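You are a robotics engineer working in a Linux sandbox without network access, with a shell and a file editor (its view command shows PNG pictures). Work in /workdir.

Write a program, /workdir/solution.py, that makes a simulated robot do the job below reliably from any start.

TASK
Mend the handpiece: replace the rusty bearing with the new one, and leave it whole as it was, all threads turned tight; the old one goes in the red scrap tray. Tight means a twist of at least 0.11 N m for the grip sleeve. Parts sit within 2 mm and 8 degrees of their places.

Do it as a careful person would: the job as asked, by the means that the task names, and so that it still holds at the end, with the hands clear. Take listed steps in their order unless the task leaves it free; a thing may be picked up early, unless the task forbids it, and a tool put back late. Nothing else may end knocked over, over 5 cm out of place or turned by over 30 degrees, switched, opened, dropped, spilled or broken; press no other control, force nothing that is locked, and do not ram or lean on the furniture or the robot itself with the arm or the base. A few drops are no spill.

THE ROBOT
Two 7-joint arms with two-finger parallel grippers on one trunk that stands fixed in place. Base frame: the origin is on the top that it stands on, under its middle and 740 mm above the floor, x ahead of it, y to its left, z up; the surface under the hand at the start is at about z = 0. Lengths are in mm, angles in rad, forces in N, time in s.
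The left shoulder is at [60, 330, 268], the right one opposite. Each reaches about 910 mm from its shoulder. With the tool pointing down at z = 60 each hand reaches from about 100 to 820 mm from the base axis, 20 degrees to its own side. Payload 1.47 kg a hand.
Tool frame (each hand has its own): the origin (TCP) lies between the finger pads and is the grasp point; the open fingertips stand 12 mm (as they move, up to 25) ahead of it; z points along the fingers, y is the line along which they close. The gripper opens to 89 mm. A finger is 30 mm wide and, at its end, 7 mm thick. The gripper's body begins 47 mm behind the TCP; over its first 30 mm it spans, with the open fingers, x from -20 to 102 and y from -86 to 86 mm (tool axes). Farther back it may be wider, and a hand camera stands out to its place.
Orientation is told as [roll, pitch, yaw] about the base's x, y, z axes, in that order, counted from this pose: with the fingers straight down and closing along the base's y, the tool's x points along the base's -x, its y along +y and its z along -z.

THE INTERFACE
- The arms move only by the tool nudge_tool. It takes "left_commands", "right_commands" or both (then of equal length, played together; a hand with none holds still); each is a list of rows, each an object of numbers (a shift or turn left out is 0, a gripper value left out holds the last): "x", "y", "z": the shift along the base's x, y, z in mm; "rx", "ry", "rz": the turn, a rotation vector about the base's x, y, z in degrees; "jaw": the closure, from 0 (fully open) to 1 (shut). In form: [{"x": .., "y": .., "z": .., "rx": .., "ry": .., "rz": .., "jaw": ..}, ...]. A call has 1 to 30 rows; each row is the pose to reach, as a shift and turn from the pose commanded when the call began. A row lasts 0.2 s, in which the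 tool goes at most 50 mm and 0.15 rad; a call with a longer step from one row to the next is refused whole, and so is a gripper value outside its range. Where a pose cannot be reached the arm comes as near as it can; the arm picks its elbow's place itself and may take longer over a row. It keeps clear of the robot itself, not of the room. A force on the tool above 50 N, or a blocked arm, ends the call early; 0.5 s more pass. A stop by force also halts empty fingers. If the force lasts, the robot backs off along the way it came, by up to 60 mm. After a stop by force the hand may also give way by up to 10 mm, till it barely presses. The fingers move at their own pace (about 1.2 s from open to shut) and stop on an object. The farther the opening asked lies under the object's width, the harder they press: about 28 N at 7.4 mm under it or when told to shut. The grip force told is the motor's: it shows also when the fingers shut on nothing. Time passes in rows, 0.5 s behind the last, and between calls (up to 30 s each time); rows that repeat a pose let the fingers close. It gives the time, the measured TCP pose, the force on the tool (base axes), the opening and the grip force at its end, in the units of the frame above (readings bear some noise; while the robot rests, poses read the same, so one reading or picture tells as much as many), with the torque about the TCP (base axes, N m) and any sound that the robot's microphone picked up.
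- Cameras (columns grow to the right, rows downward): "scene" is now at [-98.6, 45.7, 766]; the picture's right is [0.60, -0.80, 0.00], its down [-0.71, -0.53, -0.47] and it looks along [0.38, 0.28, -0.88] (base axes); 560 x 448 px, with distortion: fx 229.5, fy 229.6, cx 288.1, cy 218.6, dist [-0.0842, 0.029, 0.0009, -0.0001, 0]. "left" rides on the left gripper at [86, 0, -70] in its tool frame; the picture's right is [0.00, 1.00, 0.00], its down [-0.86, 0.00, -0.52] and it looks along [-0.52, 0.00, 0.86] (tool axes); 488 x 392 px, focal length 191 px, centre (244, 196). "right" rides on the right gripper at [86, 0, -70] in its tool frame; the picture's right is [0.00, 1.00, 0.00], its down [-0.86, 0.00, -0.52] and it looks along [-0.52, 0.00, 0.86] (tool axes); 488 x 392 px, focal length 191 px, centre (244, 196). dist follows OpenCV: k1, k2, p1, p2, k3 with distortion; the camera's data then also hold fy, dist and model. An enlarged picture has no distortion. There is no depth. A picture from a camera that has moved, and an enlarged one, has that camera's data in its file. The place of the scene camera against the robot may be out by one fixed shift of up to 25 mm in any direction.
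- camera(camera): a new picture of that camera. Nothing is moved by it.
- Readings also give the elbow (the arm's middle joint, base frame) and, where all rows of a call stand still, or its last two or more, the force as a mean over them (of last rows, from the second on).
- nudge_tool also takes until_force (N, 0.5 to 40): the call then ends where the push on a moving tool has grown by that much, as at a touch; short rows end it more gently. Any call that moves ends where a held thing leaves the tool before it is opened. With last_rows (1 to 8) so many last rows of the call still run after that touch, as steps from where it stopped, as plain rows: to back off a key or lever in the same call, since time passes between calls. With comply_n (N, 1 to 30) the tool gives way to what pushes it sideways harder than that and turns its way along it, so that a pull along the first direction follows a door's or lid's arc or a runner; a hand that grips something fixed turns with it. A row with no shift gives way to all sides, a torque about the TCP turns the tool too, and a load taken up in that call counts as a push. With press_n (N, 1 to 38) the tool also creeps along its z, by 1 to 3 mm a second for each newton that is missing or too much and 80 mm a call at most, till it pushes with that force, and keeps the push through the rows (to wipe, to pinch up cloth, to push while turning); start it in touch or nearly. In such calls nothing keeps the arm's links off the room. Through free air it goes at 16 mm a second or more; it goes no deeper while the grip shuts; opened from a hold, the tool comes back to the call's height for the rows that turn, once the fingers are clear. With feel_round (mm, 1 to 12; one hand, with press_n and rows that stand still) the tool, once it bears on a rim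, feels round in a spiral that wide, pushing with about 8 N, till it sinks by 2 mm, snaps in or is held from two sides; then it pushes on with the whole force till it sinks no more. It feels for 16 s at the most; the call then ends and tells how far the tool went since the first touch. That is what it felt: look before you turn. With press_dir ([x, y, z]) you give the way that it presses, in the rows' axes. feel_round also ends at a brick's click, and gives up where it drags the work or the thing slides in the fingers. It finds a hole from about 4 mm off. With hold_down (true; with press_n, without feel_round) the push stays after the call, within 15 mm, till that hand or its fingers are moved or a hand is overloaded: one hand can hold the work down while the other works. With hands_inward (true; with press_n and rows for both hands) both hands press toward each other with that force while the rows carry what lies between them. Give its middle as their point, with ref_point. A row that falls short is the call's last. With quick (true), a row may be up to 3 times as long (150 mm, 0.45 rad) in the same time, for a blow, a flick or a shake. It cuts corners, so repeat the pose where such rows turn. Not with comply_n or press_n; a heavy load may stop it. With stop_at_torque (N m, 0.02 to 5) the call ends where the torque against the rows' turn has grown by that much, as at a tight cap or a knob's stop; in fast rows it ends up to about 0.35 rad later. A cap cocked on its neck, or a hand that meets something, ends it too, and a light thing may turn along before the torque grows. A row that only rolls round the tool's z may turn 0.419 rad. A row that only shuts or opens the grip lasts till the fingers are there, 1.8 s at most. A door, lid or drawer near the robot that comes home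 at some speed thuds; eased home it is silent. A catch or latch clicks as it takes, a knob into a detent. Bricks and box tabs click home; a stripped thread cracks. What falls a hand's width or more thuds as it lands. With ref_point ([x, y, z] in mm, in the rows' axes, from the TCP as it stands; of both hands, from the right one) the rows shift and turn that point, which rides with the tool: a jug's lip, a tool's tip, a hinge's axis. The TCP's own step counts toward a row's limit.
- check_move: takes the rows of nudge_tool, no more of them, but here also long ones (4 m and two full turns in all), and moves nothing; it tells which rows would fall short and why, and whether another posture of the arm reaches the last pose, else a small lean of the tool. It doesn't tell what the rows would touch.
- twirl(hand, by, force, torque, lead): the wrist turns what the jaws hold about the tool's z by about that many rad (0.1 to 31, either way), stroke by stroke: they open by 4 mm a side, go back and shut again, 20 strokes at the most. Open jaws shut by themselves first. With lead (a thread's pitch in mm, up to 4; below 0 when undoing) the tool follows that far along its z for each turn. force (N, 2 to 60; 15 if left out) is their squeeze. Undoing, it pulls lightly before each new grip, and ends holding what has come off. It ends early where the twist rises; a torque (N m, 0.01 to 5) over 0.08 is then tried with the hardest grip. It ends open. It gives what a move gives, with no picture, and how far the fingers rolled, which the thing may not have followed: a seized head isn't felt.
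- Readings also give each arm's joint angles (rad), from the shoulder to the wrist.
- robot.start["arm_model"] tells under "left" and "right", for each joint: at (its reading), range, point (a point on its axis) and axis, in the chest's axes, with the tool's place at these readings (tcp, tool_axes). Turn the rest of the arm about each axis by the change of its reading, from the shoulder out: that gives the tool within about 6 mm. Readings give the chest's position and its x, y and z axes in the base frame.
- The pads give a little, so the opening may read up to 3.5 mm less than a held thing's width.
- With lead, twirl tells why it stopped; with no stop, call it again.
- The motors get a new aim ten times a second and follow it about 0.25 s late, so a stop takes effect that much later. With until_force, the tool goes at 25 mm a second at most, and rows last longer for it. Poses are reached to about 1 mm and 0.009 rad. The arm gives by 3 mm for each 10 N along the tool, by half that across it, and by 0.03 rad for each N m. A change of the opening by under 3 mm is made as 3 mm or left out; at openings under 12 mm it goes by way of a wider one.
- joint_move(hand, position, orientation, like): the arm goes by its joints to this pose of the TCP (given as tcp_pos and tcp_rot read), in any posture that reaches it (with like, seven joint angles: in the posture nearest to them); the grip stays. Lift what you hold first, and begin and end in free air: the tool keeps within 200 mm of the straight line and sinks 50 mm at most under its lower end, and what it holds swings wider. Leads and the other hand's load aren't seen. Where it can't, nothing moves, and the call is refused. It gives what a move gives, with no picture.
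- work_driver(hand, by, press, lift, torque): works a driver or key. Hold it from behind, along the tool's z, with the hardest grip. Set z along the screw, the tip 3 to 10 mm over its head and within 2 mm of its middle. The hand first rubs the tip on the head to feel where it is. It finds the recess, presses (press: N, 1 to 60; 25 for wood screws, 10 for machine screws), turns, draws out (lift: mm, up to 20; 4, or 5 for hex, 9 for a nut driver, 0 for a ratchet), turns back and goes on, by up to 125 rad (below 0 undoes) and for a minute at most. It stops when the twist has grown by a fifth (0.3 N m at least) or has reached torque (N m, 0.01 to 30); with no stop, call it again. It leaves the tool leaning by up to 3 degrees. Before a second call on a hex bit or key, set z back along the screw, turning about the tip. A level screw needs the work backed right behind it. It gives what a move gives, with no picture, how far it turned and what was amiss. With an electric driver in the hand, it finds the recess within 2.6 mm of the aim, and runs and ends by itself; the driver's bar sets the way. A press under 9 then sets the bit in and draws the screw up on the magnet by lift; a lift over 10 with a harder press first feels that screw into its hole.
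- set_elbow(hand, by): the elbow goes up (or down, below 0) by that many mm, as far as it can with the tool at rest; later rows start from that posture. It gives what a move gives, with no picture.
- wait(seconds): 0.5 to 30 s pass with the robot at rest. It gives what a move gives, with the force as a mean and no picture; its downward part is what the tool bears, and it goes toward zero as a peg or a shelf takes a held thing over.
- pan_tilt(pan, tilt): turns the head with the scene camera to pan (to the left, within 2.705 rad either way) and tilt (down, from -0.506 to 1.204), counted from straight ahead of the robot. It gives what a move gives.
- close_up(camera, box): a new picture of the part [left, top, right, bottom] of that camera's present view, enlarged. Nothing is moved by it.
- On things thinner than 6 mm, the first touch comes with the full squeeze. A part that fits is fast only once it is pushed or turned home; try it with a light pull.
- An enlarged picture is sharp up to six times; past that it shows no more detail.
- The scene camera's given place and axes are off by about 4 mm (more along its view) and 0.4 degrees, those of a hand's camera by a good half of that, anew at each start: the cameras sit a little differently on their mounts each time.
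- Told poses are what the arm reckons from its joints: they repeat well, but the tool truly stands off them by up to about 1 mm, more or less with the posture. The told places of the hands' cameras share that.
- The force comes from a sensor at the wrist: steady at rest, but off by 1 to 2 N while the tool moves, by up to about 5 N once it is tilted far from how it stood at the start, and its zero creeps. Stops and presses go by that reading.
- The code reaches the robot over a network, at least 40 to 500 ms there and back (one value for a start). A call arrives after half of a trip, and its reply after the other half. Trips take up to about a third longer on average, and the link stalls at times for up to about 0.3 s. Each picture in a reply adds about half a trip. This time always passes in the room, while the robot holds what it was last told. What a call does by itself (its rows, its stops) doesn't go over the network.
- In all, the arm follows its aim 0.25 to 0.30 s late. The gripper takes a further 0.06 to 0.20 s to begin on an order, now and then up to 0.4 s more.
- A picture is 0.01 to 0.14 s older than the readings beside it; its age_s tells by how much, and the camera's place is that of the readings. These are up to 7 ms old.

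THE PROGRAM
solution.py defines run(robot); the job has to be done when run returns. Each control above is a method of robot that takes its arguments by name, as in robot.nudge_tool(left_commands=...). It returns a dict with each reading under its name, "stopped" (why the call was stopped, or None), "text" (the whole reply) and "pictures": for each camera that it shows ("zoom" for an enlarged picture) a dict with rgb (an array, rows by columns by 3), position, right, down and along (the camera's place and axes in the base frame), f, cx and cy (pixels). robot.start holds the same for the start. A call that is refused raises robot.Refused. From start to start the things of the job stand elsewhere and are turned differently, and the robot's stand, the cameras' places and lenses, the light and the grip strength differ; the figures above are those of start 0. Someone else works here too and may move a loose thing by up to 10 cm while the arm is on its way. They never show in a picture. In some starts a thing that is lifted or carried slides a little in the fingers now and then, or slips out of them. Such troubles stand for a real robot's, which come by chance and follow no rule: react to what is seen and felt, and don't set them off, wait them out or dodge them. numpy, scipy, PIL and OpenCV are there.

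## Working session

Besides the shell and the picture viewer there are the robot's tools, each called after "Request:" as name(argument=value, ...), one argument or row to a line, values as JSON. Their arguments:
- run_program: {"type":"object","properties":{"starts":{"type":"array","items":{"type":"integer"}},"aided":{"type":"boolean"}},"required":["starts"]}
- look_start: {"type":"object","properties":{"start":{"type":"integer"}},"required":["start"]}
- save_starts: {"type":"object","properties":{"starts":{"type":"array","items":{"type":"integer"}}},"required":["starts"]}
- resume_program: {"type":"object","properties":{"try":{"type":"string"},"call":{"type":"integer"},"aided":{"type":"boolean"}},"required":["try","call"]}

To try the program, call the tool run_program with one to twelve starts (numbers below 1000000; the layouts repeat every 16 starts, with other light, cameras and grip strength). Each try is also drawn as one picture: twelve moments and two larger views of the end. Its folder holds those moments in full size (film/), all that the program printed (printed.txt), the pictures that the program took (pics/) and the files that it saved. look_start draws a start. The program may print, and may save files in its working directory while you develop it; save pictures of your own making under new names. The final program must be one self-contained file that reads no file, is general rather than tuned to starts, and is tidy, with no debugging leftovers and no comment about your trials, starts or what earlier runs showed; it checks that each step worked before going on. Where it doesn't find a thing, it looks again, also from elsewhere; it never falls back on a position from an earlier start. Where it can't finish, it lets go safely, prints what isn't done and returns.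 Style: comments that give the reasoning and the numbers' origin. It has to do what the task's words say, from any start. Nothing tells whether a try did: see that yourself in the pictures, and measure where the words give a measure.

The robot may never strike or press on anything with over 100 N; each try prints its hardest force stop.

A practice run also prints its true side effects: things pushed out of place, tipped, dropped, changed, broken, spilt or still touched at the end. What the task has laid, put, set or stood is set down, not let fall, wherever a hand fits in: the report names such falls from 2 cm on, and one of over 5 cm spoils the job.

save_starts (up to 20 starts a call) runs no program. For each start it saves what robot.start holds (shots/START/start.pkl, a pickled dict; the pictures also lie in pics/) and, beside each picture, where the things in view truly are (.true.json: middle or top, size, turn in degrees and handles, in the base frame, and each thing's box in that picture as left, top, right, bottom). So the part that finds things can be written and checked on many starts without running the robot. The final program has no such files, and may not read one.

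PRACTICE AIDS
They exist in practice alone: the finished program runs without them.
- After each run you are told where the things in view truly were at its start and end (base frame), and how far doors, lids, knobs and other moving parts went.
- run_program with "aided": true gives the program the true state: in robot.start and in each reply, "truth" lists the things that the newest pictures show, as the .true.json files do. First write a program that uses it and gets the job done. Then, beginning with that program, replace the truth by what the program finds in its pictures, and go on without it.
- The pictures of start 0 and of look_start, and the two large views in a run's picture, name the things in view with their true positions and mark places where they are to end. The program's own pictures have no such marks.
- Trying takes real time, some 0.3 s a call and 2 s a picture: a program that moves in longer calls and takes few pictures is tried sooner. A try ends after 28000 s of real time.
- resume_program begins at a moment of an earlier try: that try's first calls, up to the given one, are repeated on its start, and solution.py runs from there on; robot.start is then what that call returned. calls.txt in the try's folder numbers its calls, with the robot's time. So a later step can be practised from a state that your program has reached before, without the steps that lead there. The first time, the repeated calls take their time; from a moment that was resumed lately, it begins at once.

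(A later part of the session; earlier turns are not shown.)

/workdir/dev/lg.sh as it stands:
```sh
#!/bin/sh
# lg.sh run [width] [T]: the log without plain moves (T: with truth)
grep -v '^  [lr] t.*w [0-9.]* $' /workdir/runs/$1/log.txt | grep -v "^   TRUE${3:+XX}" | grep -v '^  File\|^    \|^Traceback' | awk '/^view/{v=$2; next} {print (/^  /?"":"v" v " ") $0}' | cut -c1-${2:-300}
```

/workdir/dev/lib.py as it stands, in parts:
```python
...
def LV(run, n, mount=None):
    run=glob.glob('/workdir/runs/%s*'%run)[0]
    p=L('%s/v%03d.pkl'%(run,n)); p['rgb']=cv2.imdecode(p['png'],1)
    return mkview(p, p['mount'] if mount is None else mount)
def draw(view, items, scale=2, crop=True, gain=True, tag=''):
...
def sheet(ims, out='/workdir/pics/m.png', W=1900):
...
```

```bash
cd /workdir; python3 - <<'E'
import glob,re
for f in sorted(glob.glob('runs/03[1-7]_*/log.txt')+glob.glob('runs/040_*/log.txt')):
    out=[]
    for l in open(f):
        m=re.match(r'held ([a-z ]+) (\[.*?\]) ([\d.]+) was (\[.*\])',l)
        if m:
            a,b=eval(m.group(2)),eval(m.group(4))
            if abs(a[2]-b[2])>1.5: out.append('%s %.1f'%(m.group(1),a[2]-b[2]))
    if out: print(f,out)
E
grep -A12 "@@@@ dropping" runs/040_start9/log.txt | cut -c1-220; grep "TRUE" runs/040_start9/log.txt | grep -o "dust cap \[[^]]*\] tilt [0-9]*" | tail -3;  grep -A6 "@@@@ dropping new" runs/040_start2/log.txt | cut -c1-220; grep "resting dust" runs/040_start2/log.txt | head -0; dev/lg.sh 040_start2 | grep "resting dust\|landed dust" | sed 's/\] \[0\.[0-9]*, 0\.[0-9]*, 0\.[0-9]*, 0.*//' | cut -c1-125 | head -30
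```

```text
@@@@ dropping dust cap [271.48, 213.41, 212.09]
   TRUE dust cap [220, 267, 6] tilt 174
  l t226 c128 [271.8, 213.7, 237.8] b42 tilt [-4.0, -3.0] F [-0.1, 0.0, 0.0] q137 [1.5, -0.7, 1.9] w 20.8 heard: thud
  l t228 c129 [271.8, 213.6, 237.8] b42 tilt [4.0, 1.0] F [-0.2, -0.2, -0.5] q137 [1.5, -0.7, 1.9] w 0.0 
TROUBLE the hand was stopped on its way to [272. 214. 238.]
  l t229 c130 [271.8, 213.6, 237.8] b42 tilt [4.0, 1.0] F [-0.3, -0.2, -0.4] q137 [1.5, -0.7, 1.9] w 0.0 
view 23
==== step remove dust cap 4
view 24
  l t235 c133 [271.7, 213.6, 238.1] b-120 tilt [0.0, -4.0] F [0.0, 0.1, 0.0] q137 [2.1, -0.7, -0.4] w 0.0 
  l t236 c134 [271.6, 213.7, 238.0] b-120 tilt [0.0, -4.0] F [0.1, 0.1, -0.1] q137 [2.1, -0.7, -0.4] w 0.0 
view 25
  l t242 c136 [271.4, 213.5, 237.8] b63 tilt [-3.0, -1.0] F [0.0, -0.1, -0.2] q137 [1.4, -0.6, 2.2] w 0.0 
dust cap [272, 214, 217] tilt 0
dust cap [272, 213, 217] tilt 0
dust cap [220, 267, 6] tilt 174
@@@@ dropping new bearing [290.16, 329.33, 102.4]
   TRUE new bearing [291, 329, 21] tilt 0
  l t1664 c729 [291.4, 329.4, 209.6] b-36 tilt [2.0, -1.0] F [0.6, -0.3, -0.3] q137 [0.5, -0.4, -0.3] w 20.5 stops so far: 2, the hardest at 120 N
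  l t1666 c730 [290.4, 329.3, 209.2] b-36 tilt [-1.0, -1.0] F [0.2, -0.5, -0.3] q137 [0.5, -0.4, -0.2] w 0.0 stops so far: 2, the hardest at 120 N
  l t1668 c731 [264.6, 171.9, 237.7] b-38 tilt [-1.0, 5.0] F [0.2, -0.4, -0.1] q137 [0.8, -0.1, 0.1] w 0.0 stops so far: 2, the hardest at 120 N
TROUBLE the new bearing is no longer in the fingers
  l t1669 c732 [264.8, 171.9, 237.8] b-38 tilt [-4.0, 3.0] F [0.2, -0.4, -0.1] q137 [0.8, -0.1, 0.1] w 0.0 stops so far: 2, the hardest at 120 N
v27 @@ landed dust cap [203.0, 43.0, 6.0] tilt 90 from [202.3, 32.1, 0.0] dist 10.92 axis 143.45 ground 0.0
v35 resting dust cap [203.0, 43.0, 6.0] [203.01, 42.45, 6.4] [-0.13, 0.99, 0.0] 0.66 [0.6, 0.6, 0.35, 0.66, 0.65, 0.37, 0.59,
v36 resting dust cap [203.0, 43.0, 6.0] [205.37, 43.61, 6.4] [0.94, 0.34, 0.0] 0.58 [0.46, 0.58, 0.33, 0.45, 0.34, 0.27, 0.41
v39 @@ landed dust cap [203.0, 42.0, 6.0] tilt 90 from [205.37, 43.61, 0.0] dist 2.87 axis 144.35 ground 0.0
v47 resting dust cap [203.0, 42.0, 6.0] [201.2, 41.95, 6.4] [0.4, -0.92, 0.0] 0.59 [0.43, 0.45, 0.31, 0.57, 0.58, 0.36, 0.49,
v48 resting dust cap [203.0, 42.0, 6.0] [204.87, 41.32, 5.0] [0.0, -0.0, -1.0] 0.5 [0.48, 0.39, 0.32, 0.34, 0.35, 0.24, 0.34,
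v51 @@ landed dust cap [408.0, 84.0, 5.0] tilt 180 from [410.0, 84.0, 0.0] dist 2.0 axis 168.29 ground 0.0
v59 resting dust cap [408.0, 84.0, 5.0] [407.78, 84.65, 5.0] [0.0, -0.0, -1.0] 0.81 [0.32, 0.32, 0.35, 0.31, 0.38, 0.5, 0.5, 
v60 resting dust cap [408.0, 84.0, 5.0] [407.64, 84.01, 5.0] [0.0, -0.0, -1.0] 0.79 [0.41, 0.41, 0.4, 0.34, 0.4, 0.42, 0.41, 
v63 @@ landed dust cap [341.0, 8.0, 7.0] tilt 127 from [328.0, 2.0, 0.0] dist 14.32 axis 181.23 ground 0.0
v71 resting dust cap [341.0, 8.0, 7.0] [338.23, 5.67, 5.0] [0.0, -0.0, -1.0] 0.63 [0.38, 0.44, 0.42, 0.41, 0.35, 0.38, 0.39, 
v72 resting dust cap [341.0, 8.0, 7.0] [341.02, 5.26, 5.0] [0.0, -0.0, -1.0] 0.54 [0.42, 0.42, 0.3, 0.51, 0.52, 0.43, 0.32, 0
v75 @@ landed dust cap [340.0, 7.0, 6.0] tilt 90 from [341.02, 5.26, 0.0] dist 2.01 axis 181.72 ground 0.0
v83 resting dust cap [340.0, 7.0, 6.0] [339.36, 6.2, 5.0] [0.0, -0.0, -1.0] 0.61 [0.27, 0.58, 0.59, 0.29, 0.35, 0.46, 0.29, 0
v84 resting dust cap [340.0, 7.0, 6.0] [339.98, 6.57, 6.4] [0.76, 0.65, 0.0] 0.74 [0.33, 0.74, 0.74, 0.35, 0.43, 0.38, 0.27, 
v87 @@ landed dust cap [387.0, 16.0, 5.0] tilt 0 from [392.0, 20.0, 0.0] dist 6.4 axis 198.5 ground 0.0
v95 resting dust cap [387.0, 16.0, 5.0] [386.1, 15.29, 5.0] [0.0, -0.0, -1.0] 0.75 [0.38, 0.43, 0.36, 0.33, 0.38, 0.46, 0.38,
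v96 resting dust cap [387.0, 16.0, 5.0] [387.17, 15.17, 5.0] [0.0, -0.0, -1.0] 0.7 [0.4, 0.42, 0.39, 0.36, 0.39, 0.37, 0.32, 
v99 @@ landed dust cap [440.0, 265.0, 6.0] tilt 90 from [436.0, 258.0, 0.0] dist 8.06 axis 198.13 ground 0.0
v107 resting dust cap [440.0, 265.0, 6.0] [440.07, 264.84, 6.4] [-0.5, -0.86, 0.0] 0.48 [0.32, 0.3, 0.38, 0.28, 0.32, 0.36, 0
v108 resting dust cap [440.0, 265.0, 6.0] [443.46, 264.37, 5.0] [0.0, -0.0, -1.0] 0.65 [0.45, 0.42, 0.5, 0.45, 0.4, 0.56, 0.5
v111 @@ landed dust cap [441.0, 263.0, 6.0] tilt 90 from [443.46, 264.37, 0.0] dist 2.82 axis 198.09 ground 0.0
v119 resting dust cap [441.0, 263.0, 6.0] [441.46, 263.51, 6.4] [-0.53, -0.85, 0.0] 0.71 [0.38, 0.37, 0.44, 0.34, 0.39, 0.53,
v120 resting dust cap [441.0, 263.0, 6.0] [444.51, 262.49, 5.0] [0.0, -0.0, -1.0] 0.62 [0.34, 0.47, 0.49, 0.43, 0.46, 0.58, 0
v123 @@ landed dust cap [442.0, 262.0, 6.0] tilt 90 from [444.51, 262.49, 0.0] dist 2.56 axis 198.53 ground 0.0
v131 resting dust cap [442.0, 262.0, 6.0] [441.65, 262.14, 6.4] [-0.56, -0.83, 0.0] 0.7 [0.34, 0.32, 0.43, 0.28, 0.4, 0.53, 0
v132 resting dust cap [442.0, 262.0, 6.0] [445.1, 261.98, 5.0] [0.0, -0.0, -1.0] 0.57 [0.37, 0.44, 0.49, 0.4, 0.49, 0.5, 0.44
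v135 @@ landed dust cap [439.0, 129.0, 5.0] tilt 0 from [440.0, 134.0, 0.0] dist 5.1 axis 179.52 ground 0.0
v143 resting dust cap [439.0, 129.0, 5.0] [438.84, 129.05, 5.0] [0.0, 0.0, 1.0] 0.76 [0.5, 0.49, 0.38, 0.37, 0.39, 0.56, 0.55
v144 resting dust cap [439.0, 129.0, 5.0] [438.5, 129.05, 5.0] [0.0, 0.0, 1.0] 0.74 [0.41, 0.36, 0.4, 0.42, 0.44, 0.41, 0.35,Traceback (most recent call last):
  File "<stdin>", line 7, in <module>
  File "<string>", line 1
    [0.15, 0.09, 59.56] tilt [0.0, -0.15]
                        ^^^^
SyntaxError: invalid syntax
```

```bash
cd /workdir; cat > /tmp/t.py <<'E'
from lib import *
ims=[]
for n in (35,36,47,60,71,84,95,107,119,120,143):
    v=LV('040_start2',n); im=draw(v,[],1.6,crop=False,tag=''); h,w=im.shape[:2]; im=im[h//2-110:h//2+110,w//2-110:w//2+110].copy(); cv2.putText(im,str(n),(2,12),0,0.45,(0,0,255)); ims.append(im)
for n in (24,25):
    ims.append(draw(LV('040_start9',n),[],1.1,crop=False,tag=str(n)))
sheet(ims,W=1350)
E
./py /tmp/t.py; python3 - <<'E'
import glob,re
for f in sorted(glob.glob('runs/03[5-7]_*/log.txt')+glob.glob('runs/040_*/log.txt')):
    out=[]
    for l in open(f):
        m=re.match(r'held ([a-z ]+) (\[[^]]*\]) ([\d.]+) was (\[.*\])',l)
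        if m:
            a,b=eval(m.group(2)),eval(m.group(4))
            if abs(a[2]-b[2])>1.5: out.append('%s %.1f'%(m.group(1),a[2]-b[2]))
    if out: print(f,out)
E
```

```text
runs/036_start4/log.txt ['rusty bearing -1.9']
runs/037_start10/log.txt ['grip sleeve 9.8']
runs/037_start15/log.txt ['grip sleeve -1.7']
runs/037_start17/log.txt ['bur -1.7']
runs/040_start2/log.txt ['dust cap -3.0', 'dust cap -11.0', 'dust cap -10.6']
```

View /workdir/pics/m.png

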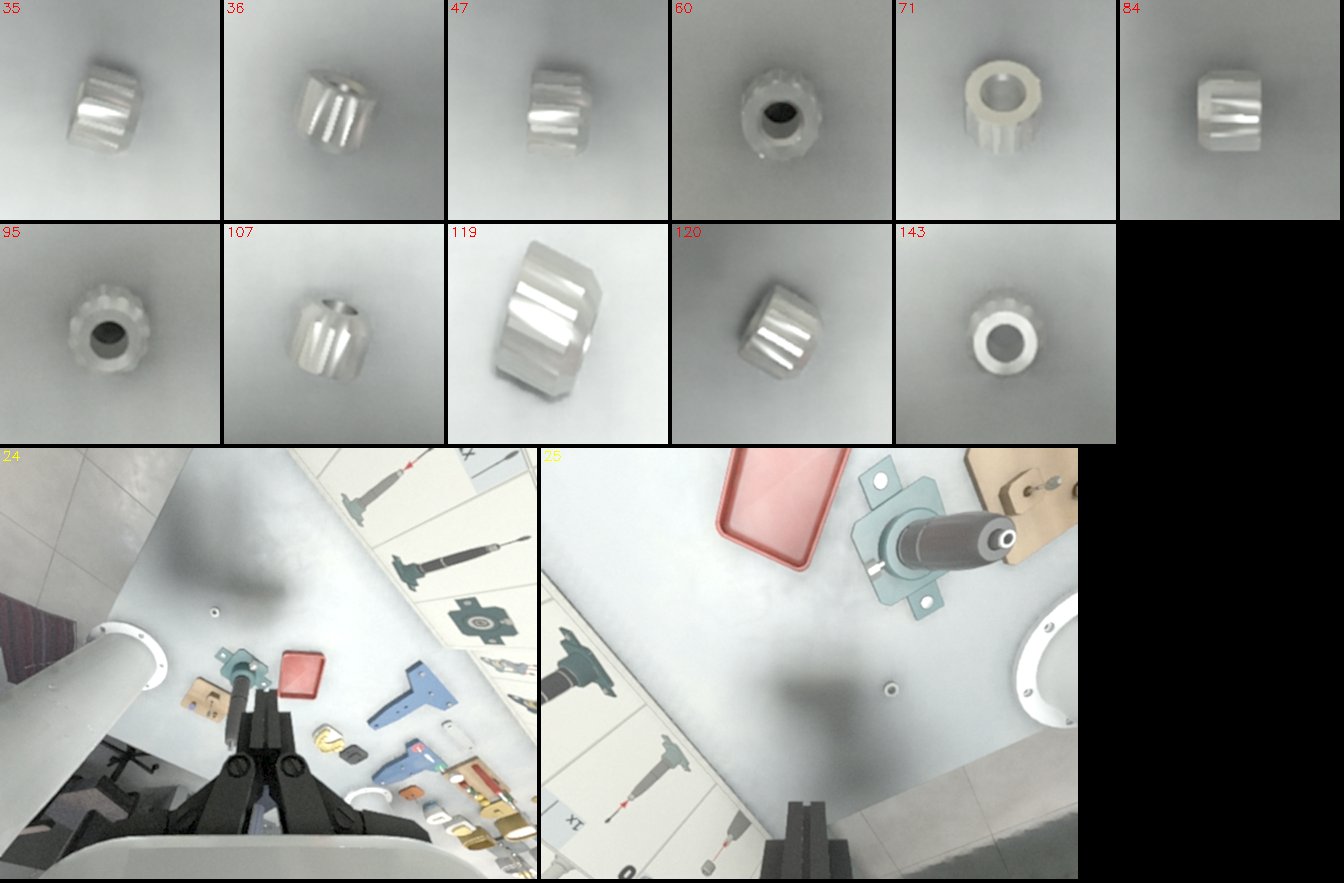

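```bash
cd /workdir; dev/lg.sh 040_start2 400 T | awk '/dropping grip sleeve/{f=1} /take off the collar/{f=0} f' | grep -v "resting\|stance" | sed 's/tilt \[[^]]*\] F/F/; s/q137 \[[^]]*\]//; s/stops so far[^|]*|//' | cut -c1-250 | tail -n +14 | head -42; echo; grep -h "^stance" runs/037_*/log.txt | awk '{print $(NF)+150*$(NF-1), $0}' | sort -n | head -8
```

```text
  l t969 c490 [264.8, 171.3, 237.5] b-38 F [0.3, -0.2, -0.3]  w 38.0 stops so far: 1, the hardest at 91 N
  l t971 c491 [264.9, 171.8, 221.3] b-38 F [0.5, -0.4, -0.2]  w 38.0 stops so far: 1, the hardest at 91 N
v162 axis [0.33, -0.22, -0.0] 0.19
v163 height grip sleeve [-0.03, -0.04, 88.65] 0.8
  l t974 c494 [264.5, 172.0, 237.9] b-38 F [0.4, -0.5, -0.3]  w 38.0 stops so far: 1, the hardest at 91 N
  l t975 c495 [264.6, 171.9, 238.0] b-38 F [0.3, -0.4, -0.1]  w 38.0 stops so far: 1, the hardest at 91 N
  l t976 c496 [264.6, 171.9, 238.0] b-38 F [0.4, -0.4, -0.3]  w 38.0 stops so far: 1, the hardest at 91 N
  l t978 c497 [264.4, 172.0, 221.9] b-38 F [0.3, -0.3, -0.1]  w 38.0 stops so far: 1, the hardest at 91 N
v164 axis [-0.1, -0.23, 0.0] 0.53
v165 height grip sleeve [0.03, 0.04, 89.46] 0.79
  l t983 c500 [264.7, 171.5, 221.9] b-121 F [0.4, -0.4, -0.4]  w 38.0 stops so far: 1, the hardest at 91 N
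  l t984 c501 [264.8, 171.4, 221.8] b-121 F [0.4, -0.4, -0.3]  w 38.0 stops so far: 1, the hardest at 91 N
  l t986 c502 [264.8, 171.4, 221.8] b-121 F [0.4, -0.5, -0.4]  w 38.0 stops so far: 1, the hardest at 91 N
  l t987 c503 [264.8, 171.4, 221.8] b-121 F [0.6, -0.4, -0.3]  w 38.0 stops so far: 1, the hardest at 91 N
  l t988 c504 [264.5, 172.4, 221.8] b-121 F [0.7, -0.4, -0.3]  w 38.0 stops so far: 1, the hardest at 91 N
  l t995 c505 [264.9, 172.4, 125.4] b-121 F [0.4, -0.2, -0.1]  w 38.0 stops so far: 1, the hardest at 91 N
  l t996 c506 [264.9, 172.3, 125.5] b-121 F [0.3, -0.3, 0.0]  w 23.2 stops so far: 1, the hardest at 91 N
  l t1015 c507 [264.9, 172.2, 126.1] b44 F [0.5, -0.3, -0.5]  w 34.7  fingers rolled: -2.897 | strokes: 3
  l t1021 c508 [264.8, 172.1, 125.8] b-121 F [0.4, -0.4, -0.4]  w 34.7 stops so far: 1, the hardest at 91 N
  l t1041 c509 [264.6, 172.3, 126.9] b44 F [0.3, -0.3, -0.3]  w 36.1  fingers rolled: -2.897 | strokes: 3
  l t1046 c510 [264.5, 171.6, 126.6] b-121 F [0.4, -0.4, -0.3]  w 36.1 stops so far: 1, the hardest at 91 N
  l t1066 c511 [263.8, 171.2, 127.5] b44 F [0.2, -0.4, -0.4]  w 36.1  fingers rolled: -2.897 | strokes: 3
  l t1072 c512 [264.7, 171.8, 127.1] b-121 F [0.3, -0.3, -0.2]  w 36.1 stops so far: 1, the hardest at 91 N
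  l t1091 c513 [264.8, 171.9, 128.0] b53 F [0.2, -0.2, -0.3]  w 35.6  fingers rolled: -2.897 | strokes: 3
  l t1097 c514 [264.6, 171.8, 127.6] b-121 F [0.5, -0.2, -0.2]  w 35.6 stops so far: 1, the hardest at 91 N
  l t1117 c515 [264.7, 172.1, 129.2] b44 F [0.2, -0.2, -0.2]  w 36.1  fingers rolled: -2.897 | strokes: 3
  l t1122 c516 [264.7, 172.0, 128.8] b-121 F [0.3, -0.4, -0.2]  w 36.1 stops so far: 1, the hardest at 91 N
  l t1142 c517 [264.8, 172.4, 129.9] b53 F [0.3, -0.4, -0.2]  w 35.6  fingers rolled: -2.897 | strokes: 3
  l t1148 c518 [264.7, 172.0, 129.7] b-121 F [0.3, -0.4, -0.1]  w 35.6 stops so far: 1, the hardest at 91 N
  l t1168 c519 [264.8, 172.1, 130.4] b44 F [0.3, -0.5, -0.2]  w 35.6  fingers rolled: -2.897 | strokes: 3
  l t1173 c520 [264.4, 172.0, 130.0] b-121 F [0.3, -0.5, -0.7]  w 35.6 stops so far: 1, the hardest at 91 N
  l t1192 c521 [264.2, 171.5, 131.1] b44 F [0.4, -0.7, -0.1]  w 35.6  fingers rolled: -2.897 | strokes: 3
  l t1198 c522 [264.3, 171.7, 131.6] b-121 F [0.5, -0.5, -0.3]  w 35.6 stops so far: 1, the hardest at 91 N
  l t1217 c523 [264.7, 171.9, 132.4] b44 F [0.3, -0.4, -0.2]  w 35.6  fingers rolled: -2.897 | strokes: 3
  l t1223 c524 [264.8, 172.3, 132.6] b-121 F [0.1, -0.3, -0.1]  w 35.6 stops so far: 1, the hardest at 91 N
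  l t1242 c525 [264.2, 171.7, 133.3] b44 F [0.3, -0.3, -0.4]  w 34.5  fingers rolled: -2.897 | strokes: 3
  l t1244 c526 [264.2, 171.7, 133.3] b44 F [0.3, -0.4, -0.4]  w 37.5 stops so far: 1, the hardest at 91 N
v165 TROUBLE the grip sleeve does not come off its thread
  l t1246 c528 [264.2, 171.8, 237.9] b44 F [0.3, -0.4, -0.1]  w 37.5 stops so far: 1, the hardest at 91 N
v166 ==== step remove grip sleeve 2
  l t1250 c529 [264.2, 171.4, 237.6] b-38 F [0.3, -0.4, -0.1]  w 37.5 stops so far: 1, the hardest at 91 N
  l t1251 c530 [264.2, 171.4, 237.8] b-38 F [0.3, -0.4, -0.1]  w 37.5 stops so far: 1, the hardest at 91 N

-1.54 stance [190.0, 154.0, 29.0] -2.15 0.0 -1.54
1.31 stance [180.0, 206.0, 29.0] 0.15 0.12 -16.69
2.55 stance [354.0, 190.0, 29.0] 0.31 0.0 2.55
2.59 stance [348.0, 194.0, 29.0] 0.31 0.0 2.59
2.66 stance [89.08, 183.08, 70.0] 0.61 0.08 -9.34
2.89 stance [322.92, 222.65, 37.0] 0.92 0.0 2.89
3.18 stance [88.54, 184.32, 70.0] 0.61 0.08 -8.82
3.23 stance [88.54, 184.32, 70.0] 0.61 0.08 -8.77
```

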